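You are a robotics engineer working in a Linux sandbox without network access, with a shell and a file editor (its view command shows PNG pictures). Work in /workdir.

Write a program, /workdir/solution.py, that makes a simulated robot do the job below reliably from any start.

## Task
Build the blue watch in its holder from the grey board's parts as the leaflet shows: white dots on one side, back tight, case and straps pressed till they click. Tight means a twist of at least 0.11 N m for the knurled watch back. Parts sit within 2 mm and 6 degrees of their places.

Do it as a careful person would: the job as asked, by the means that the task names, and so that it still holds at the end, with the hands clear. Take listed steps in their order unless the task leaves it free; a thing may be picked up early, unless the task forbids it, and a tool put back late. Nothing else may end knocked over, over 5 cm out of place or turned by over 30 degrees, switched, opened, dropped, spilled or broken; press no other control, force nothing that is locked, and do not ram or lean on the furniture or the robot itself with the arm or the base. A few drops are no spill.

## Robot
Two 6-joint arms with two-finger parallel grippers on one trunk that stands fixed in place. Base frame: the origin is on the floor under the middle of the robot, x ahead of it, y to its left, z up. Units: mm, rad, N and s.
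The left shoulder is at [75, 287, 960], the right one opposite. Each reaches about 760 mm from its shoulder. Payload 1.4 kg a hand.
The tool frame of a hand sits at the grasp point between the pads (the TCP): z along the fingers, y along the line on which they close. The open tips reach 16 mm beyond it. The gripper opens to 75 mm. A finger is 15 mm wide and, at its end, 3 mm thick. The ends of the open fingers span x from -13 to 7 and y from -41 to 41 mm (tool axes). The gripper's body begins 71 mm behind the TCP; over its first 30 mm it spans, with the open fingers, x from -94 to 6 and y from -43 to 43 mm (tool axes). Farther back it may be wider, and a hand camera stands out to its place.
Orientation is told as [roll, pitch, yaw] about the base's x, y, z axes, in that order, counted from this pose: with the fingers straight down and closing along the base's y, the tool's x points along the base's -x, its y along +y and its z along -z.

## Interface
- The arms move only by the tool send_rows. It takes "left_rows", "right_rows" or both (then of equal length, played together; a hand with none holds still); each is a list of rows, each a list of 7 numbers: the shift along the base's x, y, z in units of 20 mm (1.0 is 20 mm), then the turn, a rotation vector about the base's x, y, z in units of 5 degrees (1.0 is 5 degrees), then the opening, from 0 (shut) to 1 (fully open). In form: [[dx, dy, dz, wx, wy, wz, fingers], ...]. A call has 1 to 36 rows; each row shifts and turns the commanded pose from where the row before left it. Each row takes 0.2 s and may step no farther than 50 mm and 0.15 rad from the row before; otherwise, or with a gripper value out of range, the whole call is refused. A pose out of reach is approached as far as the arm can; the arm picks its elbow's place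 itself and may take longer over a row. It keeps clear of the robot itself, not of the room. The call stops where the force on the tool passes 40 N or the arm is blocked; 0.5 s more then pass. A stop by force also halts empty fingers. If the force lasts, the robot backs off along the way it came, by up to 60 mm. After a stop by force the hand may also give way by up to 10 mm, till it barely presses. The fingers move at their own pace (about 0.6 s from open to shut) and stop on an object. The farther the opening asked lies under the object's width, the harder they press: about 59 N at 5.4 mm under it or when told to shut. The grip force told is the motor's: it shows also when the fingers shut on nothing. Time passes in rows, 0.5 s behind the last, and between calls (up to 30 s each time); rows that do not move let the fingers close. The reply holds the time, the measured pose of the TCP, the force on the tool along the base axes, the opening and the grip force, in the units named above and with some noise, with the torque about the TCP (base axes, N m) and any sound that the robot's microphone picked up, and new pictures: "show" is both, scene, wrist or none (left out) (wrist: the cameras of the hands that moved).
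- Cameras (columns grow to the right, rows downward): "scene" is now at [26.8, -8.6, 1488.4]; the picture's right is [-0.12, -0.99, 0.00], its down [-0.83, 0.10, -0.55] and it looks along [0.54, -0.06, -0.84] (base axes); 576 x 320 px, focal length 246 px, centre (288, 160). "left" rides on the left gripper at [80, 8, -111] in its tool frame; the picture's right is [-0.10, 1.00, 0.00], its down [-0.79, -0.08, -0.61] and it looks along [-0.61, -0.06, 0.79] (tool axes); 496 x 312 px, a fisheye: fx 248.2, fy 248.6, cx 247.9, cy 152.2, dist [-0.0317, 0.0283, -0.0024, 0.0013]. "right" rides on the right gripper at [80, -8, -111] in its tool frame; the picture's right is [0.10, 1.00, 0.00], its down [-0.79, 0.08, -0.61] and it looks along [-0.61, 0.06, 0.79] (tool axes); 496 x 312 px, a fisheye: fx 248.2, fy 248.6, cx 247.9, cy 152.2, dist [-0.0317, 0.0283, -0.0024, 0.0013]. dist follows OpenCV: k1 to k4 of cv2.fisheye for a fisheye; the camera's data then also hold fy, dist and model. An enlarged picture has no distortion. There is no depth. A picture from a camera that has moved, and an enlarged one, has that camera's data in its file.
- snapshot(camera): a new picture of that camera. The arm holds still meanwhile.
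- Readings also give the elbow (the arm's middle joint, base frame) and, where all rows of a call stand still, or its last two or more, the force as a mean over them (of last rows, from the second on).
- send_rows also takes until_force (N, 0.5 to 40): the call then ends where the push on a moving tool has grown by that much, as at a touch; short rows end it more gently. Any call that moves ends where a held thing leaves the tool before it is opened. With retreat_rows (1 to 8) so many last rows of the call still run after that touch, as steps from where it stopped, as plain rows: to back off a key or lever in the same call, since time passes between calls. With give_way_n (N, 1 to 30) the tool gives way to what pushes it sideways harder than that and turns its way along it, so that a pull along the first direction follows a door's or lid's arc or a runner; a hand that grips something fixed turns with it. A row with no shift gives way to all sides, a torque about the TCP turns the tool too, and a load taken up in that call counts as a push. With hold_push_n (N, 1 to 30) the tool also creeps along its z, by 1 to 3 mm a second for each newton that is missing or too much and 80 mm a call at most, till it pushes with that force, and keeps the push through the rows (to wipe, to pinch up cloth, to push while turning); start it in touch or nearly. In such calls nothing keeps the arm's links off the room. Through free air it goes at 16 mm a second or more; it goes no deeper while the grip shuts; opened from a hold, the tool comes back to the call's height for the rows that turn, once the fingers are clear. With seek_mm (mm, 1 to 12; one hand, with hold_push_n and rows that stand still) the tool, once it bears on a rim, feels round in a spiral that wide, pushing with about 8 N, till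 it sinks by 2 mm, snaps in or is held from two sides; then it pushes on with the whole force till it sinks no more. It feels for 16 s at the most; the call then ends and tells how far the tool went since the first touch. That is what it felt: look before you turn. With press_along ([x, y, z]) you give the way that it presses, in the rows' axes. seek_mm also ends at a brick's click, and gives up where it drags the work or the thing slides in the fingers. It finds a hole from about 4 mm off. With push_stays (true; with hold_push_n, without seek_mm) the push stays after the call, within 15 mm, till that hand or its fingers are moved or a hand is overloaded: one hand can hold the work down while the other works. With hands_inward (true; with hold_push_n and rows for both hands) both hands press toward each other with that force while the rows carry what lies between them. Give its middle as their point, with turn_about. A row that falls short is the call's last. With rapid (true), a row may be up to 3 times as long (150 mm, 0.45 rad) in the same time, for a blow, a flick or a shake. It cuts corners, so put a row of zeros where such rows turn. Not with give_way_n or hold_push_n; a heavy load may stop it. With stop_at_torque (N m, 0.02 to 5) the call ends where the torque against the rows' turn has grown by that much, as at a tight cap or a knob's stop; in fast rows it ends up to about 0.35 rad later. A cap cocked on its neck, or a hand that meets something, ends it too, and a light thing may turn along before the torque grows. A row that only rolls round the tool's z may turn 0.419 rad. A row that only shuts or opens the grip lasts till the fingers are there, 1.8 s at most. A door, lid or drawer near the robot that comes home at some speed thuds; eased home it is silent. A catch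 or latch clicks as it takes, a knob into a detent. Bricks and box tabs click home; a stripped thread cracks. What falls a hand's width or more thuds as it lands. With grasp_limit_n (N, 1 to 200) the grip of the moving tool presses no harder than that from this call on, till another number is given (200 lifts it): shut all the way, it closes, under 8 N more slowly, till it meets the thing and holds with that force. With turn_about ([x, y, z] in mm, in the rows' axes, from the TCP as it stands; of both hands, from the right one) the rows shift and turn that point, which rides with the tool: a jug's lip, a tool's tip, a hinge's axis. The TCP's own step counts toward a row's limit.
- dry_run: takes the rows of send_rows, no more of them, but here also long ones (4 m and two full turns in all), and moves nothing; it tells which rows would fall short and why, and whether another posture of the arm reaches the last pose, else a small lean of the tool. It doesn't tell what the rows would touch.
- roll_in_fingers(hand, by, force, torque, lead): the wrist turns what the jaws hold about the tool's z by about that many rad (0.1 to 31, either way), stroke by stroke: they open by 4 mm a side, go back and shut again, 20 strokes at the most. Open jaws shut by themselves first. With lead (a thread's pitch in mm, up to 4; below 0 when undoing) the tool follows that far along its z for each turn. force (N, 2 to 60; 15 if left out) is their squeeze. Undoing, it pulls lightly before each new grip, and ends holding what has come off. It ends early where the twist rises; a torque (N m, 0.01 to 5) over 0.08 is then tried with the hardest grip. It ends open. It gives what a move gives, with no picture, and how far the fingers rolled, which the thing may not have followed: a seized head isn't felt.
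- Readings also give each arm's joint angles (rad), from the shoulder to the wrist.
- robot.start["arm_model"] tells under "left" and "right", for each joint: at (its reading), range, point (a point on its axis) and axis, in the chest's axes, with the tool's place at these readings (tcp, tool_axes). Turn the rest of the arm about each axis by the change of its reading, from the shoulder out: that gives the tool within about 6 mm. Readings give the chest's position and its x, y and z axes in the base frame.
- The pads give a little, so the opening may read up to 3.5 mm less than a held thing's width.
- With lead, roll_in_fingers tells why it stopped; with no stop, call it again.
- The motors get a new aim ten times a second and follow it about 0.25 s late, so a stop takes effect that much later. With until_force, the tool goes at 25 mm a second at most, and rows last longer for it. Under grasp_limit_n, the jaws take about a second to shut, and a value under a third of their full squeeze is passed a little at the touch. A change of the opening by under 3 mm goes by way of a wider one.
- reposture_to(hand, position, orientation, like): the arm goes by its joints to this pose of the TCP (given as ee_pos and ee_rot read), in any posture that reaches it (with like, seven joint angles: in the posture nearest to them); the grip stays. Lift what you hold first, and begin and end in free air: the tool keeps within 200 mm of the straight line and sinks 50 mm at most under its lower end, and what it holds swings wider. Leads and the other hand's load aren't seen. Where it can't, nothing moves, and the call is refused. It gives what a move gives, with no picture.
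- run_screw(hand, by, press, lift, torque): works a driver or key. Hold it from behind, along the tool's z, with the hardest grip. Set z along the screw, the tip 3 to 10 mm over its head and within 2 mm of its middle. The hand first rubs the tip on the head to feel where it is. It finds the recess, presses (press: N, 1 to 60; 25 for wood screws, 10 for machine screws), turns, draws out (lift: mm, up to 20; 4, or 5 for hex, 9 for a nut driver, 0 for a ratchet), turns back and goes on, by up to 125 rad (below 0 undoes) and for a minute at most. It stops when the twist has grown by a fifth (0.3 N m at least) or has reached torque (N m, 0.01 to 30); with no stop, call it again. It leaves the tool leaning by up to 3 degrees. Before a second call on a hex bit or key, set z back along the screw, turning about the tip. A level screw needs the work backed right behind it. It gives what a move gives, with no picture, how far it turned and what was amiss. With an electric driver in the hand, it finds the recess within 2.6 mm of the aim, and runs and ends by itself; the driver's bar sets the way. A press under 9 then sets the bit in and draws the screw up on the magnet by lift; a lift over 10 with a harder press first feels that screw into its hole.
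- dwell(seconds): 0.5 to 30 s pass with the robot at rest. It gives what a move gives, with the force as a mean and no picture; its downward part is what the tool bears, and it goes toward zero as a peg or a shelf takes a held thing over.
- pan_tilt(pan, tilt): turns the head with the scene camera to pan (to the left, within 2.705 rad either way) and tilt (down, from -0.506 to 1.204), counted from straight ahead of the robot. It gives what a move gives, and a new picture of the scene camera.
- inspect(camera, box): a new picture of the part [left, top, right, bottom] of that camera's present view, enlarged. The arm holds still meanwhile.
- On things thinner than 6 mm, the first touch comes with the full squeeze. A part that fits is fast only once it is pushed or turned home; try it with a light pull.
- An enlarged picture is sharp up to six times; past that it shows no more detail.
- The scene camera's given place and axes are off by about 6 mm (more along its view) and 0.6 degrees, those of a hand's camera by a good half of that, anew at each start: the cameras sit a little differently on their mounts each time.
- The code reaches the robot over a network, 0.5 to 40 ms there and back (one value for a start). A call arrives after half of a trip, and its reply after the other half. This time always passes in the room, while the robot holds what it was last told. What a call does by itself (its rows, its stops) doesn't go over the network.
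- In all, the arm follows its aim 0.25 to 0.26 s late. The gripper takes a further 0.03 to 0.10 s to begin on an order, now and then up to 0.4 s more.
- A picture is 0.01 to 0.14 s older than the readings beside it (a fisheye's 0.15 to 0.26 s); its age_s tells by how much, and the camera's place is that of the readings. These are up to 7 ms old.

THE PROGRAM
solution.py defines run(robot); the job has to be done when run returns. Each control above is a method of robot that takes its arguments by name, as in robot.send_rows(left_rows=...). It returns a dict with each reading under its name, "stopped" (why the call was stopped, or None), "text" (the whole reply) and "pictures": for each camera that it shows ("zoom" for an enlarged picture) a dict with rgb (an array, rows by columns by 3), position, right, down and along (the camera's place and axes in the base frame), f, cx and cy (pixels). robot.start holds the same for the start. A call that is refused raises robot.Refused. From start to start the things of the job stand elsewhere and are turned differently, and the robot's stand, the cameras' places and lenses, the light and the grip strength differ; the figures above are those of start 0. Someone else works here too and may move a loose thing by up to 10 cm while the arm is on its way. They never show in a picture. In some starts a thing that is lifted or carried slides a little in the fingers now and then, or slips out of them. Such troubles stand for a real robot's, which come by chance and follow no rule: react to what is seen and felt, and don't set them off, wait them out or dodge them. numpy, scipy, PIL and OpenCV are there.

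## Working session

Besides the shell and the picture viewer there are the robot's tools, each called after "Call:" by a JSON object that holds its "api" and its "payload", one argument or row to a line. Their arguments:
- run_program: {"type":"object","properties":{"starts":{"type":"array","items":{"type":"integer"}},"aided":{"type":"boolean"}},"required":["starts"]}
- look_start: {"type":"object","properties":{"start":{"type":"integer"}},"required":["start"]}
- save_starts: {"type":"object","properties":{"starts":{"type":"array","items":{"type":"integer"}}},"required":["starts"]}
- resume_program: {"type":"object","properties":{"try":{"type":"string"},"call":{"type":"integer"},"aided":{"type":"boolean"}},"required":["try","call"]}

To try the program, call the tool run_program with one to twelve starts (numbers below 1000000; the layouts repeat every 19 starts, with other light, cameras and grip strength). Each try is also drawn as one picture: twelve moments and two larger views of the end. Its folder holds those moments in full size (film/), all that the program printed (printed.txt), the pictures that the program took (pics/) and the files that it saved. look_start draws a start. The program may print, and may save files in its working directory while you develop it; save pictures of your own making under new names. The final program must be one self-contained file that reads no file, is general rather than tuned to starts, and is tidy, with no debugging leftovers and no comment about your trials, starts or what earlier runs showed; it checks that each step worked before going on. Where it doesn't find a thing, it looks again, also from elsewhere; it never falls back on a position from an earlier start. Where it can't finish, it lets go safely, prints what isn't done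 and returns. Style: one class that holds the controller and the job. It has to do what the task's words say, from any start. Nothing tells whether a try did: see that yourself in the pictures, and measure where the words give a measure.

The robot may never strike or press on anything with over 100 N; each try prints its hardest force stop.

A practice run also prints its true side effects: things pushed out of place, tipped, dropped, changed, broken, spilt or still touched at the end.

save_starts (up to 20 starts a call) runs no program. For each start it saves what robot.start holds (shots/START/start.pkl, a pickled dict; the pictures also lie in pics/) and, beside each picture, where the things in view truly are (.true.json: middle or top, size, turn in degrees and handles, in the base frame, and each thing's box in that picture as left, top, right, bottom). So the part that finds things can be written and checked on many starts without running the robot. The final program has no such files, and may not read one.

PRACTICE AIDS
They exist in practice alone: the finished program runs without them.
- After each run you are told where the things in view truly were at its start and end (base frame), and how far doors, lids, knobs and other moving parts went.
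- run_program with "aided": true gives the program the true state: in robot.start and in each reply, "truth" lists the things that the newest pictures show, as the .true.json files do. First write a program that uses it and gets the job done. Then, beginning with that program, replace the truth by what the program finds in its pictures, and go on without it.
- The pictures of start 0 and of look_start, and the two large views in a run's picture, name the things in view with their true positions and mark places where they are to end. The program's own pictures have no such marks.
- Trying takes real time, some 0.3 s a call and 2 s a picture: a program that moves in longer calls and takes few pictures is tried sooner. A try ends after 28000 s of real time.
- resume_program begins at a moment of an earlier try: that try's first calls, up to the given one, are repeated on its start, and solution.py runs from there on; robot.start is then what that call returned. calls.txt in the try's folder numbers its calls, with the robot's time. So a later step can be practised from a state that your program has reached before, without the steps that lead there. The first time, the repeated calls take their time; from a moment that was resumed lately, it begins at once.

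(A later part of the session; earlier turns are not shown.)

```bash
cd /workdir && wc -l src/*.py && cat src/d_job.py | sed -n 1,420p
```

```text
  112 src/a_geometry.py
  166 src/b_shapes.py
  222 src/c_vision.py
  781 src/d_job.py
 1281 total

# ----------------------------------------------------------------------------------- the job

def part(kind, width, tips, home, seat, entry, play, proud=0.0, press=None, grip=0.0, middle=0.0, turns=range(0, 360, 15)):
    """How a part is handled.

    kind: whether it 'lies' in the open, is 'sunk' in the case, 'clicks' or 'screws' home.
    width: between the fingers. tips: height of the fingertips over its underside. home: its rest
    on the board. seat: its pose in the holder. entry: the height over the seat at which it, or
    the fingers, meet the watch. play: how far off it may be let go. proud: how high it stands
    till it is pressed or screwed home. press: the height, the opening and the angles at which the
    fingertips press it. grip, middle: where along its y the left and the right hand take it. turns: the
    angles from which it can be taken.
    """
    return SimpleNamespace(kind=kind, width=width, tips=tips, home=home and pose((*home, 14)), seat=seat, entry=entry,
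                           play=play, proud=proud, press=press, grip=grip, middle=middle, turns=turns)


STRAP = dict(entry=4.7, play=0.35, proud=1.4, press=(4.4, 13.0, [-90]), grip=-2.5, turns=(90, 270))
PARTS = {
    'bezel': part('lies', 42, 1.0, (55.5, 85), pose((0, 0, 13.44)), entry=3.5, play=0.8),
    'case': part('clicks', 40.3, 6.5, None, pose((0, 0, 15.15)), entry=3.8, play=0.5, proud=1.7, press=(11.9, 35.0, [-90]),
                 turns=[a + b for a in (90, 270) for b in range(-40, 41, 10)]),
    'display': part('sunk', 35, 1.5, (55.5, -85), pose((0, 0, 16.1)), entry=10.6, play=0.45, press=(8.2, 17.0, [-10, -30])),
    'ring': part('sunk', 35, 2.0, (-11.5, 85), pose((0, 0, 20.25)), entry=6.3, play=0.6, press=(4.2, 28.5, [-90])),
    'back': part('screws', 41.8, 2.8, (-11.5, 10), pose((0, 0, 24.71)), entry=3.6, play=0.45, proud=1.1,
                 press=(7.0, 24.0, [-90])),
    'buckle strap': part('clicks', 20, 0.8, (-12, -40), pose((0, -32.07, 21.15)), middle=-34, **STRAP),
    'holed strap': part('clicks', 20, 0.8, (-62, 20), pose((0, 32.07, 21.15), 180), middle=-45, **STRAP),
}
TWIST = 0.2                         # N m asked for the back
STROKE, STROKE_LEAN = 190, -15      # of the hand on the back; this lean puts the wrist right over it
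HANDS = {'left': 'holder', 'right': 'board'}                            # what each arm takes its bearings from
PARKED = {'left': pose((260, 500, 980), 0, -10) @ DOWN, 'right': pose((220, -530, 980), -40, -10) @ DOWN}
TABLE = 780.0
FEET = {'holder': 1.7, 'board': 0.0}                                    # heights of their frames over the table
TABLE_IN_FRONT = 90.0               # from the holder's middle to the table's edge
CARRY_HEIGHT = TABLE + 80           # of the TCP: clear of all that lies about, yet so low that a slip does no harm
RESERVE = 8.0                       # an arm that is nearer to its full stretch follows badly
FULL_OPENING, SPARE = 75.0, 11.0    # the widest opening, and how much wider than a part the fingers go
TOUCH, HARDEST_PRESS = 6.0, 28.0    # N; the first is more than the joints' friction shows
DIRECT = 6.0                        # the cost of a grasp under which the left hand takes a part itself
SWING = np.array([0.05, 0.06, 0.1, 0.1, 0.1, 0.12])                     # how far each joint turns in one row
STICTION = np.array([0.004, 0.009, 0.006, 0.006, 0.006, 0.005])         # how far each joint may trail its command
JOINT_SCATTER = np.array([0.004, 0.002, 0.002, 0.0015, 0.0015, 0.002])  # the first joint also has play
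ARM_DOUBT = np.array([8.0, 8.0, 15.0])                                  # how far off an arm may be, away from its bearings
LYING_FLAT = (10, 10, 0.3, 0.2, 0.2, 10)
HAND_BODY = np.vstack([lattice([-94, -44, 6], [-43, 0, 43], [-71, -101]), lattice([60, 105], [-25, 25], [-90, -130])])


def hand_points(width):
    """Points on the fingers, the gripper's body and its camera."""
    tips = np.vstack([FINGER_SECTIONS[0] + share * (FINGER_SECTIONS[1] - FINGER_SECTIONS[0]) for share in (0, 0.25, 0.5, 1)])
    return np.vstack([*on_fingers(np.vstack([tips, (tips[:2] + tips[2:4]) / 2]), width), HAND_BODY])


def grasp(name, along, turn, lean):
    """The tool's pose on a part. It leans about the line on which the fingers close, one corner lowest."""
    contact = np.clip(0.6 - lean / 4, -3.5, 4.8)
    low_corner = max((6 - contact) * -np.sin(np.radians(lean)), (contact + 4.8) * np.sin(np.radians(lean)))
    return pose((0, along, PARTS[name].tips + low_corner), turn, lean) @ DOWN @ pose((-contact, 0, -16))


def best_change(miss, slopes):
    """The joint change that takes a miss under 1 most surely, given that a joint which moves at all jumps."""
    best = np.inf, None
    for used in lattice(*[(0, 1)] * 6)[1:]:
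        change = np.linalg.lstsq(slopes * used, miss, rcond=None)[0] * used
        scatter = used * (JOINT_SCATTER ** 2 + np.maximum(0.004 - np.abs(change), 0) ** 2)
        left = norm(miss - slopes @ change)
        best = min(best, (left ** 2 + scatter @ (slopes ** 2).sum(0) + 1000 * (left > 0.9), change), key=lambda found: found[0])
    return best[1]


class WatchBuilder:
    """The controller of both arms and the job that they do."""

    def __init__(self, robot):
        self.robot, self.reply = robot, robot.start
        self.errors = {hand: NO_ERROR for hand in HANDS}            # how each tool stands off its readings
        self.mounts = {hand: inv(self.reading(hand)) @ camera_pose(robot.start['pictures'][hand]) for hand in HANDS}
        self.leads = {hand: np.zeros(6) for hand in HANDS}          # where each joint's command lies within its stiction
        self.lags = {hand: np.zeros(6) for hand in HANDS}           # what each joint has fallen behind since it swung free
        self.openings = {hand: FULL_OPENING for hand in HANDS}
        self.scene_picture = robot.start['pictures']['scene']
        self.edge = None                                            # x of the table's front edge
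        self.places = {}                                            # poses of the things that lie about
        self.built = []                                             # the parts put into the holder
        self.case_shift = np.eye(4)                                 # how the case lies off its seat
        self.held = None                                            # the hand, its part and that part's pose in it
        self.misses = []                                            # tool poses at which a grip has failed
        self.clicked = False                                        # whether the newest part was heard to click

    # ---- moving

    def call(self, control, **arguments):
        reply = getattr(self.robot, control)(**arguments)
        self.clicked |= any(word in str(reply.get('heard')) for word in ('snap', 'click'))
        if control != 'inspect':
            self.reply = reply
        return reply

    def reading(self, hand):
        """The tool's pose as read. The joint angles tell its turn more finely than its own reading does."""
        side, angles = 1 if hand == 'right' else -1, np.delete(self.reply[hand + '_joint angles'], 2)
        tool = forward(hand, (angles - (0, 0, 0, 0, np.pi / 2, 0)) * (side, 1, 1, 1, -side, -side))
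        tool[:3, 3] = self.reply[hand + '_ee_pos']
        return tool

    def joints(self, hand):
        return inverse(hand, self.reading(hand))[0]

    def joints_for(self, hand, tool):
        return inverse(hand, tool, self.errors[hand], RESERVE)[0]

    def tool(self, hand, q=None):
        """The tool's true pose as reckoned, now or at other joint angles."""
        return forward(hand, self.joints(hand) if q is None else q, self.errors[hand])

    def push(self, hand):
        """The force with which the tool bears down."""
        return self.reply[hand + '_wrist_force'][2]

    def touching(self, hand):
        return norm(np.multiply(self.reply[hand + '_wrist_force'], (0.7, 0.7, 1))) > TOUCH

    def correct(self, hand, change):
        """Takes up that the tool truly stands off its reckoned pose by a change."""
        q, true = self.joints(hand), change @ self.tool(hand)
        self.errors[hand] = least_squares(lambda error: difference(true, forward(hand, q, error)), self.errors[hand], method='lm').x

    def send(self, hand, steps, **feeling):
        """Sends steps (shifts and rotation vectors) as rows, and raises if they fail or the held part is lost."""
        rows = [[*(step[:3] / 20), *(np.degrees(step[3:]) / 5), self.openings[hand] / FULL_OPENING] for step in steps]
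        for first in range(0, len(rows), 36):
            self.call('send_rows', show='none', **{hand + '_rows': np.array(rows[first:first + 36]).tolist()}, **feeling)
            stop = self.reply['stopped']
            if stop:
                self.lags[hand] = np.zeros(6)
            if self.held and self.held.hand == hand and self.reply[hand + '_width'] < PARTS[self.held.name].width - 8:
                name, self.held = self.held.name, None
                raise RuntimeError(f'the {name} slipped out of the {hand} hand')
            if stop and not feeling and (self.held or 'left the tool' not in stop):
                raise RuntimeError(f'the {hand} arm was {stop}')

    def follow(self, hand, path, pace=25.0, still=2, **feeling):
        """Moves through joint angles. The command keeps the lead over the arm that it has now."""
        steps, last = [], forward(hand, self.joints(hand))
        for q in path:
            goal = forward(hand, q)
            step = difference(goal, last)
            count = int(max(norm(step[:3]) / pace, norm(step[3:]) / 0.13)) + 1
            steps, last = steps + [step / count] * count, goal
        self.send(hand, steps + [np.zeros(6)] * still, **feeling)
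        if not self.reply['stopped']:
            trail = path[-1] - self.joints(hand)
            self.leads[hand] = np.clip(self.leads[hand] + trail, -STICTION, STICTION)
            self.lags[hand] = self.lags[hand] + trail

    def move(self, hand, goal, pace=25.0, still=2):
        self.follow(hand, [self.joints_for(hand, goal)], pace, still)

    def relax(self, hand):
        """Takes back what the command has run ahead of an arm that bears on something."""
        if self.push(hand) > TOUCH / 2 or self.touching(hand):
            self.follow(hand, [self.joints(hand) - self.lags[hand]], pace=10, still=1)

    def rise(self, hand, height):
        """Goes straight up till the TCP is at least at a height."""
        self.relax(hand)
        start = self.tool(hand)
        for _ in range(4):
            if self.tool(hand)[2, 3] > height - 4:
                return
            self.move(hand, raised(start, height - start[2, 3]), pace=12, still=1)

    def travel(self, hand, goal):
        """Rises clear of the things, swings over by the joints and sinks to the goal."""
        self.rise(hand, CARRY_HEIGHT)
        q0, q1 = self.joints(hand), self.joints_for(hand, raised(goal, max(CARRY_HEIGHT - goal[2, 3], 0)))
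        start, above = self.tool(hand), self.tool(hand, q1)
        path = []
        for share in np.linspace(0, 1, int((np.abs(q1 - q0) / SWING).max()) + 2)[1:]:
            between = self.tool(hand, q0 + share * (q1 - q0))
            lowest = start[2, 3] + share * (above[2, 3] - start[2, 3])
            path.append(self.joints_for(hand, self.clear_of_leaflet(raised(between, max(lowest - between[2, 3], 0)))))
        self.follow(hand, path + [q1])
        self.lags[hand] = np.zeros(6)
        self.settle(hand, above, 3, 4)
        if above[2, 3] > goal[2, 3] + 1:
            self.settle(hand, goal, 2.5, 2.5)

    def clear_of_leaflet(self, tool):
        """A pose drawn back toward the robot as far as keeps the hand well away from the standing leaflet."""
        if 'leaflet' not in self.places:
            return tool
        points = apply(inv(self.places['leaflet']) @ tool, hand_points(FULL_OPENING))
        beside = np.maximum(np.abs(points[:, 1]) - SHAPES['leaflet'].high[1] - 35, 0)
        return pose((-1.2 * max((65 - points[:, 2] - 2.5 * beside).max(), 0), 0, 0)) @ tool

    def settle(self, hand, goal, sideways, upright, degrees=1.5, point=(0, 0, 16), above=0.0, floor=0.0, tries=25):
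        """Corrects the command until a point of the tool rests within the tolerances of its goal.

        The joints stick and then jump, so each step moves only those that promise a gain. With a
        height above, the point stops that much short, on the arc by which the shoulder alone
        would bring it down to the goal. Where the point dips under a floor or the hand touches
        something, it is left there.
        """
        at = pose(point)
        scale = 1 / np.r_[sideways, sideways, upright, np.radians(degrees) * np.ones(3)]
        for count in range(tries + 1):
            q = self.joints(hand)
            now = self.tool(hand) @ at
            slopes = np.array([difference(self.tool(hand, q + step) @ at, now) * 1000 for step in np.eye(6) / 1000]).T
            miss = difference(goal @ at, now)
            if above:
                arc = slopes[:, 1] / slopes[2, 1] - np.eye(6)[2]
                miss, slopes = miss - arc * miss[2] + np.eye(6)[2] * above, slopes - np.outer(arc, slopes[2])
            miss, slopes = miss * scale, slopes * scale[:, None]
            there = max(norm(miss[:2]), abs(miss[2]), norm(miss[3:])) < 1
            if there or count == tries or count and now[2, 3] < floor or self.touching(hand):
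                return there
            change = best_change(miss, slopes)
            if np.abs(change).max() > 0.06:
                change = self.joints_for(hand, raised(goal, above)) - q
            way, lead = np.sign(change), self.leads[hand]
            slack = np.maximum(0.6 * STICTION - way * lead, 0)
            self.follow(hand, [q + way * (slack + np.maximum(np.abs(change) - 0.003, 0.0015))], pace=8, still=1)

    def set_fingers(self, hand, opening):
        self.openings[hand] = opening
        self.send(hand, [np.zeros(6)] * 3)

    def park(self, hand):
        if norm(self.tool(hand)[:3, 3] - PARKED[hand][:3, 3]) > 30:
            self.rise(hand, CARRY_HEIGHT + 40)
            self.travel(hand, PARKED[hand])

    # ---- looking

    def scene_view(self, centre, width):
        """The scene camera's enlarged picture, so many of its pixels wide, around a point."""
        whole = self.scene_picture
        size = np.array(whole['rgb'].shape[1::-1])
        x, y, z = apply(inv(camera_pose(whole)), np.array([centre], float))[0]
        extent = size * width / size[0]
        corner = np.clip(np.array([whole['cx'], whole['cy']]) + whole['f'] * np.array([x, y]) / z - extent / 2, 0, size - extent)
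        picture = self.call('inspect', camera='scene', box=np.r_[corner, corner + extent].tolist())['pictures']['zoom']
        return make_view(picture, camera_pose(picture), 15)

    def hand_view(self, hand, centre, radius, masked=True):
        """A hand camera's enlarged picture of a ball around a point."""
        whole, tool = self.robot.start['pictures'][hand], self.tool(hand)
        camera = tool @ self.mounts[hand]
        size = np.array(whole['rgb'].shape[1::-1])
        ray = apply(inv(camera), np.array([centre], float))[0]
        aside = ray[:2] / norm(ray[:2]) * np.arctan2(norm(ray[:2]), ray[2])
        extent = np.clip(2 * whole['f'] * np.arctan(radius / norm(ray)), size[0] / 6, size[1])
        corner = np.clip(np.array([whole['cx'], whole['cy']]) + whole['f'] * aside - extent / 2, 0, size - extent)
        picture = self.call('inspect', camera=hand, box=np.r_[corner, corner + extent].tolist())['pictures']['zoom']
        view = make_view(picture, camera, 5)
        if masked:
            mask_fingers(view, tool, self.reply[hand + '_width'])
        return view

    def seat(self, name):
        """Where a part belongs: the bezel and the case in the holder, the others on the case as it lies."""
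        return self.places['holder'] @ (np.eye(4) if name == 'bezel' else self.case_shift) @ PARTS[name].seat

    def things(self, without=()):
        """The shapes and poses of all that lies on the table or in the holder."""
        poses = {**self.places, **{name: self.seat(name) for name in self.built}}
        return [(SHAPES[name], where) for name, where in poses.items() if name not in without]

    def hiding(self, where, *names):
        """The parts, other than the named ones, that may hide a thing at a pose."""
        others = [(thing, place) for thing, place in self.things((*names, 'board', 'leaflet', 'holder'))
                  if norm(place[:2, 3] - where[:2, 3]) < 150]
        if self.held and self.held.name not in names:
            others.append((SHAPES[self.held.name], self.tool(self.held.hand) @ self.held.pose))
        return others

    def survey(self):
        """Finds the holder, the board and the leaflet with the scene camera."""
        for hand in HANDS:
            self.park(hand)
        for pan, tilt, width in ((0, 1.05, 330), (0, 0.95, 420), (0.4, 1.0, 420), (-0.4, 1.0, 420)):
            self.scene_picture = self.call('pan_tilt', pan=pan, tilt=tilt)['pictures']['scene']
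            centre = apply(pose(yaw=np.degrees(pan)), np.array([[520, 0, TABLE]]))[0]
            views = [self.scene_view(centre, width)]
            found = {}
            for name, foot in FEET.items():
                guesses = [pose(centre + (0, 0, foot), yaw) for yaw in range(0, 360, 6)]
                rough = levelled(search(views, SHAPES[name], guesses, (200, 400), LYING_FLAT, tries=4)[0])
                close = [self.scene_view(rough[:3, 3], SHAPES[name].high[0] + 80)]
                found[name] = better(*(search(close, SHAPES[name], [rough @ pose(yaw=yaw)], 6, LYING_FLAT, tries=1)
                                       for yaw in (0, 180)))
            if min(score for _, score in found.values()) > 1.4:
                self.places.update({name: levelled(where) for name, (where, _) in found.items()})
                holder = self.places['holder'][:3, 3]
                guesses = [pose(holder + (90, 90, 0), yaw, -54) for yaw in spread(24, 4)]
                self.places['leaflet'] = search(views, SHAPES['leaflet'], guesses, (100, 200), (10, 10, 0.3, 2, 2, 10))[0]
                self.edge = self.edge or holder[0] - TABLE_IN_FRONT
                return
        raise RuntimeError('the holder and the board are not to be seen')

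    def ground(self, place):
        """The height of what lies under a place: the table, the board or the holder's plate."""
        for name in FEET:
            plate, (x, y, _) = SHAPES[name].solids[0], apply(inv(self.places[name]), np.array([place], float))[0]
            if abs(x) < plate.high[0] and abs(y) < plate.high[1]:
                return TABLE + FEET[name] + plate.high[2]
        return TABLE

    def register(self, hand, name, view, reach, turn=0):
        """Corrects an arm's reckoned pose by its camera's view of the holder or the board; tells if it saw it."""
        known = self.places[name]
        leans = spread(turn / 2, 4) if turn > 6 else [0]
        guesses = [known @ pose((0, 0, z), yaw, pitch, roll)
                   for z in spread(reach / 4, 5) for yaw in spread(turn, 2.5) for pitch in leans for roll in leans]
        where, score = search([view], SHAPES[name], guesses, reach, (reach,) * 3 + (turn + 1,) * 3, self.hiding(known), 2 + int(turn / 2))
        if score > 1.3:
            self.correct(hand, known @ inv(where))
            view.camera = known @ inv(where) @ view.camera
        return score > 1.3

    def overlook(self, hand):
        """Brings a hand's camera high over the holder or the board."""
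        centre = self.places[HANDS[hand]][:3, 3]
        yaw = -60 if hand == 'left' else np.degrees(np.arctan2(*(centre - ARM_BASE[hand])[1::-1]))
        self.travel(hand, pose(centre + (0, 0, 120), yaw) @ pose((-45, 0, 0), pitch=-20) @ DOWN)

    def calibrate(self, hand):
        """Learns where a hand's camera sits against its fingers, and where the arm truly is."""
        self.errors[hand], self.openings[hand] = NO_ERROR, 45.0
        self.overlook(hand)
        for aside in (30, -60, 30):
            tool = self.tool(hand)
            view = self.hand_view(hand, apply(tool, np.array([[0, 0, 2]]))[0], 42, masked=False)
            shift, score = finger_shift(view, tool, self.reply[hand + '_width'])
            if score > 0.55:
                self.mounts[hand] = pose(shift) @ self.mounts[hand]
                break
            self.travel(hand, pose((0, aside, 0)) @ tool)
        else:
            raise RuntimeError(f'the {hand} fingers are not to be seen')
        for turn in (5, 9, 12):
            if self.register(hand, HANDS[hand], self.hand_view(hand, self.places[HANDS[hand]][:3, 3], 190), 40, turn):
                return self.park(hand)
        raise RuntimeError(f'the {hand} camera does not find the {HANDS[hand]}')

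    def table_views(self):
        """Pictures of the table with their middles: first from the scene camera, then from each hand."""
        board = self.places['board'][:3, 3]
        for aside in (0, 300, -250):
            yield self.scene_view(board + (0, aside, 0), 192), board + (0, aside, 0)
        for hand, name in HANDS.items():
            self.overlook(hand)
            view = self.hand_view(hand, self.places[name][:3, 3], 250)
            self.park(hand)
            yield view, np.r_[board[0], self.places[name][1, 3], TABLE]

    def spot_near(self, name, view, guess, reach):
        """Notes a part's pose if a picture shows it lying near a guess."""
        where, score = search([view], SHAPES[name], [guess], reach, LYING_FLAT, tries=1)
        if score > SHAPES[name].sure - 0.25:
            self.places[name] = levelled(where)

    def spot_on_rests(self):
        """Notes the parts that lie on their rests on the board, and forgets where the others were."""
        view = self.scene_view(self.places['board'][:3, 3], 192)
        for name, spec in PARTS.items():
            self.places.pop(name, None)
            if spec.home is not None and name not in self.built:
                self.spot_near(name, view, self.places['board'] @ spec.home, 8)

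    def spot(self, name):
        """Looks for a part anywhere on the table in front of the board's far edge."""
        thing, best = SHAPES[name], (None, 0.0)
        for view, middle in self.table_views():
            for other, place in self.things(('board', 'leaflet', 'holder')):
                if other.paints[0][1] == thing.paints[0][1]:
                    mask(view, place, other.edges[:, :3])
            guesses = [pose(middle + (-10, 0, 3), yaw) for yaw in (range(0, 360, 10) if thing.turns else [0])]
            where, score = search([view], thing, guesses, (155, 290), LYING_FLAT, tries=5)
            ray = where[:3, 3] - view.camera[:3, 3]
            best = better(best, (pose(ray * (self.ground(where[:3, 3]) - where[2, 3]) / ray[2]) @ levelled(where), score))
            if score > thing.sure:
                break
        if best[1] > 1.0:
            self.places[name] = best[0]

    def see(self, hand, name, reach):
        """Measures a lying part with a hand's camera. One that lies flat also tells the arm where it is."""
        thing, known = SHAPES[name], self.places[name]
        others = self.hiding(known, name)
        views = [self.hand_view(hand, apply(known, (thing.low + thing.high)[None] / 2)[0], thing.size / 2 + reach + 5)]
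        yaws = spread(0.6 * reach, 5) if thing.turns else [0]
        guesses = [known @ pose((0, 0, z), yaw) for z in spread(reach / 3, 3) for yaw in yaws]
        where, score = search(views, thing, guesses, reach, (5, 5, 5, 3, 3, 5), others)
        if score < 1.65:
            guesses = [levelled(known) @ pose((0, 0, z), yaw, pitch, roll) for z in (-6, 0, 6) for yaw in yaws
                       for pitch in spread(12, 12) for roll in spread(12, 12)]
            where, score = better((where, score), search(views, thing, guesses, reach, (5, 5, 5, 8, 8, 5), others, 6))
        if score < 1.15:
            raise RuntimeError(f'the {name} is not where it was')
        if tilt_of(where) < 3.5:
            shift = pose(np.clip((known - where)[:3, 3], -ARM_DOUBT, ARM_DOUBT))
            self.correct(hand, shift)
            where = shift @ levelled(where)
        self.places[name] = where

    def see_held(self, view):
        """Measures the pose of the held part in the fingers; tells if it saw it."""
        thing, tool = SHAPES[self.held.name], self.tool(self.held.hand)
        known = tool @ self.held.pose
        where, score = search([view], thing, [known], 2.5, (2, 2, 2, 2, 2, 2), tries=1)
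        if score < 1.3:
            pivot = tool @ pose((0, 0, 14))
            guesses = [pivot @ pose((0, 0, z), pitch=lean) @ inv(pivot) @ known for z in spread(4, 2) for lean in spread(20, 5)]
```

```bash
cd /workdir && cat src/d_job.py | sed -n 420,900p
```

```text
            guesses = [pivot @ pose((0, 0, z), pitch=lean) @ inv(pivot) @ known for z in spread(4, 2) for lean in spread(20, 5)]
            where, score = better((where, score), search([view], thing, guesses, 10, (3, 3, 3, 4, 4, 4)))
        if score > 0.9:
            self.held.pose = inv(tool) @ where
        return score > 0.9

    def see_watch(self, name, reach):
        """Looks at a part's seat, and measures the holder, the case in it and a held part in that one picture."""
        centre = (self.seat(name) + self.seat('case'))[:3, 3] / 2
        if self.held:
            centre[2] = (self.tool('left') @ self.held.pose)[2, 3] - 4
        view = self.hand_view('left', centre, 62)
        if not self.register('left', 'holder', view, reach):
            raise RuntimeError('the holder is not where it was')
        if self.held and not self.see_held(view):
            raise RuntimeError(f'the {name} does not sit in the fingers as it should')
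        if 'case' in self.built and name != 'case':
            self.see_case(view, closed='strap' in name)
        return view

    def see_case(self, view, closed):
        """Measures how the case lies in the holder, where it has some play."""
        seat = self.places['holder'] @ PARTS['case'].seat
        thing, left_out = (SHAPES['closed case'], ('case', 'back')) if closed else (SHAPES['case'], ('case',))
        where, score = search([view], thing, [seat], 3 if closed else 2, (1, 1, 0.2, 0.15, 0.15, 1), self.hiding(seat, *left_out), 1)
        if score < 0.7 and self.reply['left_width'] > 45:
            raise RuntimeError('the case has left its seat')
        self.note_case(where)

    def note_case(self, where):
        shift = inv(self.places['holder']) @ where
        self.case_shift = pose((*shift[:2, 3], 0), yaw_of(shift))

    # ---- planning

    def strain(self, hand, tools):
        """A cost for each tool pose that grows toward the end of the arm's reach and of the wrist's range."""
        cost = 0
        for height in (0, 30):
            q, spare = inverse(hand, raised(tools, height), self.errors[hand])
            room = (WRIST_LIMITS - np.abs(q[..., 3:])).min(-1)
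            cost = np.maximum(cost, np.where((spare < RESERVE) | (room < 0.05), np.inf,
                                             6 * ramp(spare, 35, RESERVE) ** 2 + 4 * ramp(room, 0.3, 0.05) ** 2))
        return cost

    def clearance(self, points, without):
        """For each set of points, the least distance to the things."""
        least = np.full(points.shape[:-2], np.inf)
        for thing, where in self.things(without):
            local = apply(inv(where), points)
            near = (np.maximum(thing.low - local, local - thing.high).max(-1) < 30).any(-1)
            least[near] = np.minimum(least[near], distance(thing.solids, local[near]).min(-1))
        return least

    def crowding(self, name, tools):
        """A cost for how near the open hand comes to other things on its way down to each pose."""
        points = apply(tools, hand_points(PARTS[name].width + SPARE)) + (0, 0, 3)
        return (30 * ramp(self.clearance(points, (name,)), 2, -3) + 2 * ramp(self.clearance(points + (0, 0, 8), (name,)), 9, 2)
                + 10 * ramp(self.clearance(points[:, -len(HAND_BODY):], ()), 25, 0))

    def at_seat(self, name, turns):
        """Poses of the left tool on a seated part, turned against the holder by some angles, and their costs."""
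        ways = lattice(np.array(turns) - yaw_of(PARTS[name].seat), range(0, -26, -5))
        tools = np.array([grasp(name, PARTS[name].grip, *way) for way in ways])
        return tools, (ways[:, 1] / 20) ** 2 + self.strain('left', self.seat(name) @ tools)

    def grasps(self, hand, name):
        """The ways in which a hand can hold a part, as poses of the tool on it, and their costs."""
        spec = PARTS[name]
        if hand == 'right':
            ways = lattice(spec.turns, range(-35, 26, 5))
            return np.array([grasp(name, spec.middle, *way) for way in ways]), (ways[:, 1] / 20) ** 2
        tools, cost = self.at_seat(name, [-90])
        turns = [0] if SHAPES[name].turns else spec.turns
        return np.vstack([pose(yaw=turn) @ tools for turn in turns]), np.tile(cost, len(turns))

    def relays(self, name):
        """Free poses for a part on the table, and what it costs to get it from each into the left hand."""
        rows = lattice(self.edge + np.array([22, 30, 45, 65, 90]), [self.places['board'][1, 3] - 210, *spread(180, 20)],
                       range(0, 360, 15))
        spots = np.array([pose((x, y, TABLE), yaw) for x, y, yaw in rows]) @ pose((0, -PARTS[name].middle, 0))
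        outline = apply(spots, thinned(SHAPES[name].edges[:, :3], 80))
        room, brink = self.clearance(outline, (name,)), outline[..., 0].min(-1) - self.edge
        free = (room > 11) & (brink > 0)
        spots, cost = spots[free], (4 * ramp(room, 30, 11) ** 2 + 4 * ramp(brink, 20, 0) ** 2)[free]
        tools, grasp_cost = self.grasps('left', name)
        direct = cost + (grasp_cost + self.strain('left', spots[:, None] @ tools)).min(1)
        tools, grasp_cost = self.grasps('right', name)
        strain = self.strain('right', spots[:, None] @ tools)
        regrasped = cost + 8 + (grasp_cost + strain + (strain + direct[:, None]).min(0)).min(1)
        return spots, np.minimum(np.minimum(direct, regrasped), cost + 60)

    def plan(self, hand, name):
        """The best grasp on a part where it lies, and its cost."""
        tools, cost = self.grasps(hand, name)
        goals = self.places[name] @ tools
        cost = cost + self.strain(hand, goals) + self.crowding(name, goals)
        for missed in self.misses:
            cost += 12 * (np.abs(goals[:, :3, 1] @ missed[:3, 1]) > 0.94) * (norm(goals[:, :3, 3] - missed[:3, 3], axis=1) < 20)
        if hand == 'right' and cost.min() < np.inf:
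            tools, cost = tools[cost < np.inf], cost[cost < np.inf]
            spots, onward = self.relays(name)
            cost += (onward[:, None] + self.strain(hand, spots[:, None] @ tools)).min(0)
        return tools[cost.argmin()], cost.min()

    # ---- handling

    def grip(self, hand, name, goal):
        """Shuts the fingers if the hand has got to its goal, and tells whether they hold the part."""
        self.relax(hand)
        if norm((goal - self.tool(hand))[:3, 3]) < 3.5:
            self.set_fingers(hand, 0.0)
            if abs(self.reply[hand + '_width'] - PARTS[name].width + 1.5) < 3:
                return True
            self.set_fingers(hand, PARTS[name].width + SPARE)
        return False

    def take(self, hand, name):
        """Grips a lying part and lifts it."""
        self.openings[hand], bearings = PARTS[name].width + SPARE, self.errors[hand]
        for height, reach in ((45, 25), (14, 8)):
            tool, cost = self.plan(hand, name)
            if cost == np.inf:
                raise RuntimeError(f'the {hand} hand cannot get at the {name}')
            self.travel(hand, raised(self.places[name] @ tool, height))
            self.see(hand, name, reach)
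        goal = self.places[name] @ tool
        self.settle(hand, raised(goal, 4), 1.2, 2)
        self.settle(hand, goal, 1.0, 0.8)
        if not self.grip(hand, name, goal):
            self.misses.append(goal)
            raise RuntimeError(f'the {hand} hand missed the {name}')
        where = inv(self.tool(hand)) @ self.places.pop(name)
        centred = pose((0, -where[1, 3], 0)) @ where
        if not SHAPES[name].turns:
            centred = centred @ pose(yaw=yaw_of(inv(centred) @ DOWN) + 90)
        self.held = SimpleNamespace(hand=hand, name=name, pose=centred)
        self.rise(hand, CARRY_HEIGHT)
        self.errors[hand] = bearings

    def let_go(self):
        hand, name, where = self.held.hand, self.held.name, self.tool(self.held.hand) @ self.held.pose
        self.held = None
        self.set_fingers(hand, PARTS[name].width + SPARE - 2)
        return where

    def put_down(self):
        """Sets the held part on the table, feeling for it, and takes the hand out of the way."""
        hand, name = self.held.hand, self.held.name
        spots, cost = self.relays(name)
        tools = spots @ inv(self.held.pose)
        spot = spots[(cost + self.strain(hand, tools) + self.crowding(name, tools)).argmin()]
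        self.travel(hand, raised(spot, 30) @ inv(self.held.pose))
        self.see_held(self.hand_view(hand, (self.tool(hand) @ self.held.pose)[:3, 3], SHAPES[name].size))
        self.settle(hand, raised(spot, 12) @ inv(self.held.pose), 2, 3)
        for _ in range(8):
            before = self.tool(hand)
            self.move(hand, raised(before, -5), pace=3, still=1)
            if before[2, 3] - self.tool(hand)[2, 3] < 2 and self.push(hand) > 0.6 * TOUCH:
                break
        self.relax(hand)
        where = self.let_go()
        self.places[name] = pose((*where[:2, 3], TABLE), yaw_of(where))
        self.park(hand)
        self.spot_near(name, self.scene_view(spot[:3, 3], 40 + SHAPES[name].size * 1.4), self.places[name], 15)

    def fetch(self, name):
        """Gets a part into the left hand, by way of the right one where that is needed."""
        if name not in self.places:
            raise RuntimeError(f'the {name} is not to be seen')
        for _ in range(3):
            cost = self.plan('left', name)[1]
            if cost < DIRECT or cost < self.plan('right', name)[1] + 8:
                break
            self.park('left')
            self.take('right', name)
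            self.put_down()
        self.take('left', name)

    # ---- building

    def entry(self):
        """The height over its seat at which the held part, or the fingers around it, meet the watch."""
        spec = PARTS[self.held.name]
        tips = apply(inv(self.held.pose), on_fingers(FINGER_SECTIONS[0], spec.width))[..., 2].min()
        if tips < -3.5:
            raise RuntimeError(f'the {self.held.name} has slid in the fingers')
        return spec.entry + (max(0.3 - tips, 0) if spec.kind == 'sunk' else 0)

    def drop_in(self, name):
        """Brings the held part to rest just over what guides it into its seat, and lets it go."""
        spec, self.clicked = PARTS[name], False
        degrees = np.array([2.3, 2.3, 1.8 if SHAPES[name].turns else 10])
        self.travel('left', raised(self.seat(name), spec.entry + 14) @ inv(self.held.pose))
        self.see_watch(name, 15)
        gap = 2.3
        catching = self.seat(name)[2, 3] + spec.entry if spec.kind == 'screws' else 0.0    # a thread takes hold down there
        for count in range(16):
            play, height = spec.play + 0.04 * count, self.entry() + gap
            limits = (0.8 * play, 1.3, degrees) if count else (1.2, 1.5, 0.8)
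            goal = raised(self.seat(name), height if count else height + 1) @ inv(self.held.pose)
            if not self.settle('left', goal, *limits, self.held.pose[:3, 3], floor=catching, tries=12):
                gap = min(gap + 0.4, 3.5)
            self.see_watch(name, 5)
            where = self.tool('left') @ self.held.pose
            miss = difference(where, self.seat(name))
            aimed = norm(miss[:2]) < play and miss[2] < height + 2.2 and norm(np.degrees(miss[3:]) / degrees) < 1.1
            if aimed or self.clicked or where[2, 3] < catching and norm(miss[:2]) < 1.2:
                self.relax('left')
                self.let_go()
                self.built.append(name)
                return
            if self.touching('left'):
                self.rise('left', self.tool('left')[2, 3] + 10)
        raise RuntimeError(f'the {name} does not come to rest over its seat')

    def examine(self, name, degrees):
        """Looks from two sides at a part that was put in, and tells its pose and whether that is its seat."""
        thing, spec, views = SHAPES[name], PARTS[name], []
        self.rise('left', CARRY_HEIGHT)
        self.openings['left'] = 65.0
        for yaw, back in ((-20, 35), (-90, 0)):
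            over = self.places['holder'] @ pose(spec.seat[:3, 3] * (1, 0.5, 0) + (0, 0, 62), yaw)
            self.travel('left', over @ pose((-back, 0, 0), pitch=-5) @ DOWN)
            views.append(self.see_watch(name, 12))
        seat = self.seat(name)
        others, yaws = self.hiding(seat, name), spread(20, 10) if thing.turns and spec.kind == 'sunk' else [0]
        guesses = [seat @ pose((0, 0, z), yaw) for z in {0.0, spec.proud} for yaw in yaws]
        seated, score = search(views, thing, guesses, 1.5, (1, 1, 1, 1, 1, 2), others, 1)
        guesses = [seat @ pose((0, 0, z), yaw, pitch, roll)
                   for z in (2, 5, 8) for yaw in yaws for pitch in spread(8, 8) for roll in spread(8, 8)]
        where, score = better((seated, score + 0.03), search(views, thing, guesses, 8, (2, 2, 2, 4, 4, 4), others))
        if score < 1.15:
            self.built.remove(name)
            raise RuntimeError(f'the {name} is not to be seen in the holder')
        miss = difference(where, seat)
        right = norm(miss[:2]) < 1.9 and miss[2] < spec.proud + 1.2 and norm(miss[3:5]) < 0.06 and abs(miss[5]) < np.radians(degrees)
        if right and name == 'case':
            self.note_case(where)
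        return where, right

    def press(self, name, height, force):
        """Presses with the fingertips on a part that stands so high over its seat, up to a force or a click.

        Only the shoulder turns, which leaves the other joints stuck where they were aimed.
        """
        spec = PARTS[name]
        top, self.openings['left'], turns = spec.press
        tools, cost = self.at_seat(name, turns)
        tool = raised(tools[cost.argmin()], top + height - spec.tips)
        self.travel('left', raised(self.seat(name) @ tool, 9))
        for _ in range(2):
            self.see_watch(name, 8)
            self.settle('left', self.seat(name) @ tool, 0.6, 2, above=4)
        for _ in range(28):
            if self.clicked or self.push('left') > force:
                break
            self.follow('left', [self.joints('left') + (0, 0.008, 0, 0, 0, 0)], still=1)

    def nudge(self, name, where, force):
        """Presses on a part that lies askew in the case, wriggles it toward its low side and turns it true."""
        miss, downhill = difference(where, self.seat(name)), where[:2, 2]
        self.press(name, miss[2] + 10 * norm(downhill), force)
        start, centre, tilted = self.tool('left'), pose(where[:3, 3]), tilt_of(where) > 2
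        shift = 4 * downhill / norm(downhill) if tilted else -miss[:2]
        for turn in (7, -7, 0) if tilted else (0, 0):
            self.move('left', centre @ pose((*shift, 0), turn - np.degrees(miss[5])) @ inv(centre) @ start, pace=1.5)

    def stroke(self):
        """Grips the back and turns it, bearing down on it, till the twist rises; tells the angle turned."""
        bearing = np.degrees(np.arctan2(*(self.seat('back')[:3, 3] - ARM_BASE['left'])[1::-1]))
        tool = pose((0, 0, 3.6), bearing + STROKE / 2 - yaw_of(self.seat('back')), STROKE_LEAN) @ DOWN @ pose((-1.5, 0, -16))
        self.openings['left'] = PARTS['back'].width + SPARE
        self.travel('left', raised(self.seat('back') @ tool, 14))
        self.see_watch('back', 12)
        self.settle('left', raised(self.seat('back') @ tool, 3), 1, 1.5)
        self.see_watch('back', 5)
        self.settle('left', self.seat('back') @ tool, 0.7, 0.8, 1.0)
        if not self.grip('left', 'back', self.seat('back') @ tool):
            raise RuntimeError('the left hand missed the back')
        start, centre = self.tool('left'), pose(self.seat('back')[:3, 3])
        path = [self.joints_for('left', centre @ pose(yaw=-turn) @ inv(centre) @ start) for turn in np.linspace(0, STROKE, 34)]
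        self.follow('left', path, still=1, hold_push_n=3, press_along=[0, 0, -1], stop_at_torque=TWIST)
        turned, stop = (yaw_of(start @ inv(self.tool('left'))) + 60) % 360 - 60, str(self.reply['stopped'])
        self.openings['left'] = PARTS['back'].width + SPARE
        self.move('left', raised(self.tool('left'), 20), pace=5)
        return turned if 'torque' in stop else STROKE

    def screw(self):
        """Turns the back till the twist has ended two strokes running at their start, or till the fingers must be slipping."""
        turns = []
        while sum(turns) < 7 * STROKE and len(turns) < 14 and (len(turns) < 2 or max(turns[-2:]) > 15):
            turns.append(self.stroke())

    def mount(self, name):
        """Does one step of the leaflet, going on from where an earlier attempt at it ended."""
        spec, fastened = PARTS[name], False
        for count in range(9):
            if name not in self.built:
                self.fetch(name)
                self.drop_in(name)
                fastened = False
            if spec.kind == 'clicks' and self.clicked:
                return
            where, right = self.examine(name, 1.8 + 0.3 * count if spec.kind == 'sunk' else 5)
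            miss = difference(where, self.seat(name))
            if right and (not spec.proud or fastened and miss[2] < 0.15 + 0.07 * count):
                return
            if right and spec.kind == 'clicks':
                self.press(name, spec.proud, HARDEST_PRESS)
            elif right:
                self.screw()
            elif spec.kind in ('sunk', 'screws') and norm(miss[:2]) < 6:
                self.nudge(name, where, TOUCH + 5 * (count % 3) * (tilt_of(where) > 2))
            else:
                self.built.remove(name)
                self.places[name] = where
            fastened = right
            self.relax('left')
        raise RuntimeError(f'the {name} does not go home')

    def take_stock(self):
        """Frees the hands, and finds the things and the arms' true poses anew."""
        self.survey()
        if self.held:
            self.put_down()
        for hand in HANDS:
            self.calibrate(hand)
        self.spot_on_rests()
        for name in PARTS:
            if name not in self.built and name not in self.places:
                self.spot(name)

    def withdraw(self):
        """Puts down what is still held and takes both hands away."""
        for _ in range(3):
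            try:
                if self.held:
                    self.put_down()
                for hand in HANDS:
                    self.park(hand)
                return
            except (RuntimeError, self.robot.Refused) as mishap:
                print(f'While withdrawing, {mishap}.')

    def build(self):
        todo = list(PARTS)
        for _ in range(10):
            try:
                self.take_stock()
                while todo:
                    self.mount(todo[0])
                    todo.pop(0)
                break
            except (RuntimeError, self.robot.Refused) as mishap:
                print(f'Looking again, since {mishap}.')
        self.withdraw()
        print(f'Not done: {", ".join(todo)}.' if todo else 'The watch is built.')


def run(robot):
    WatchBuilder(robot).build()
```

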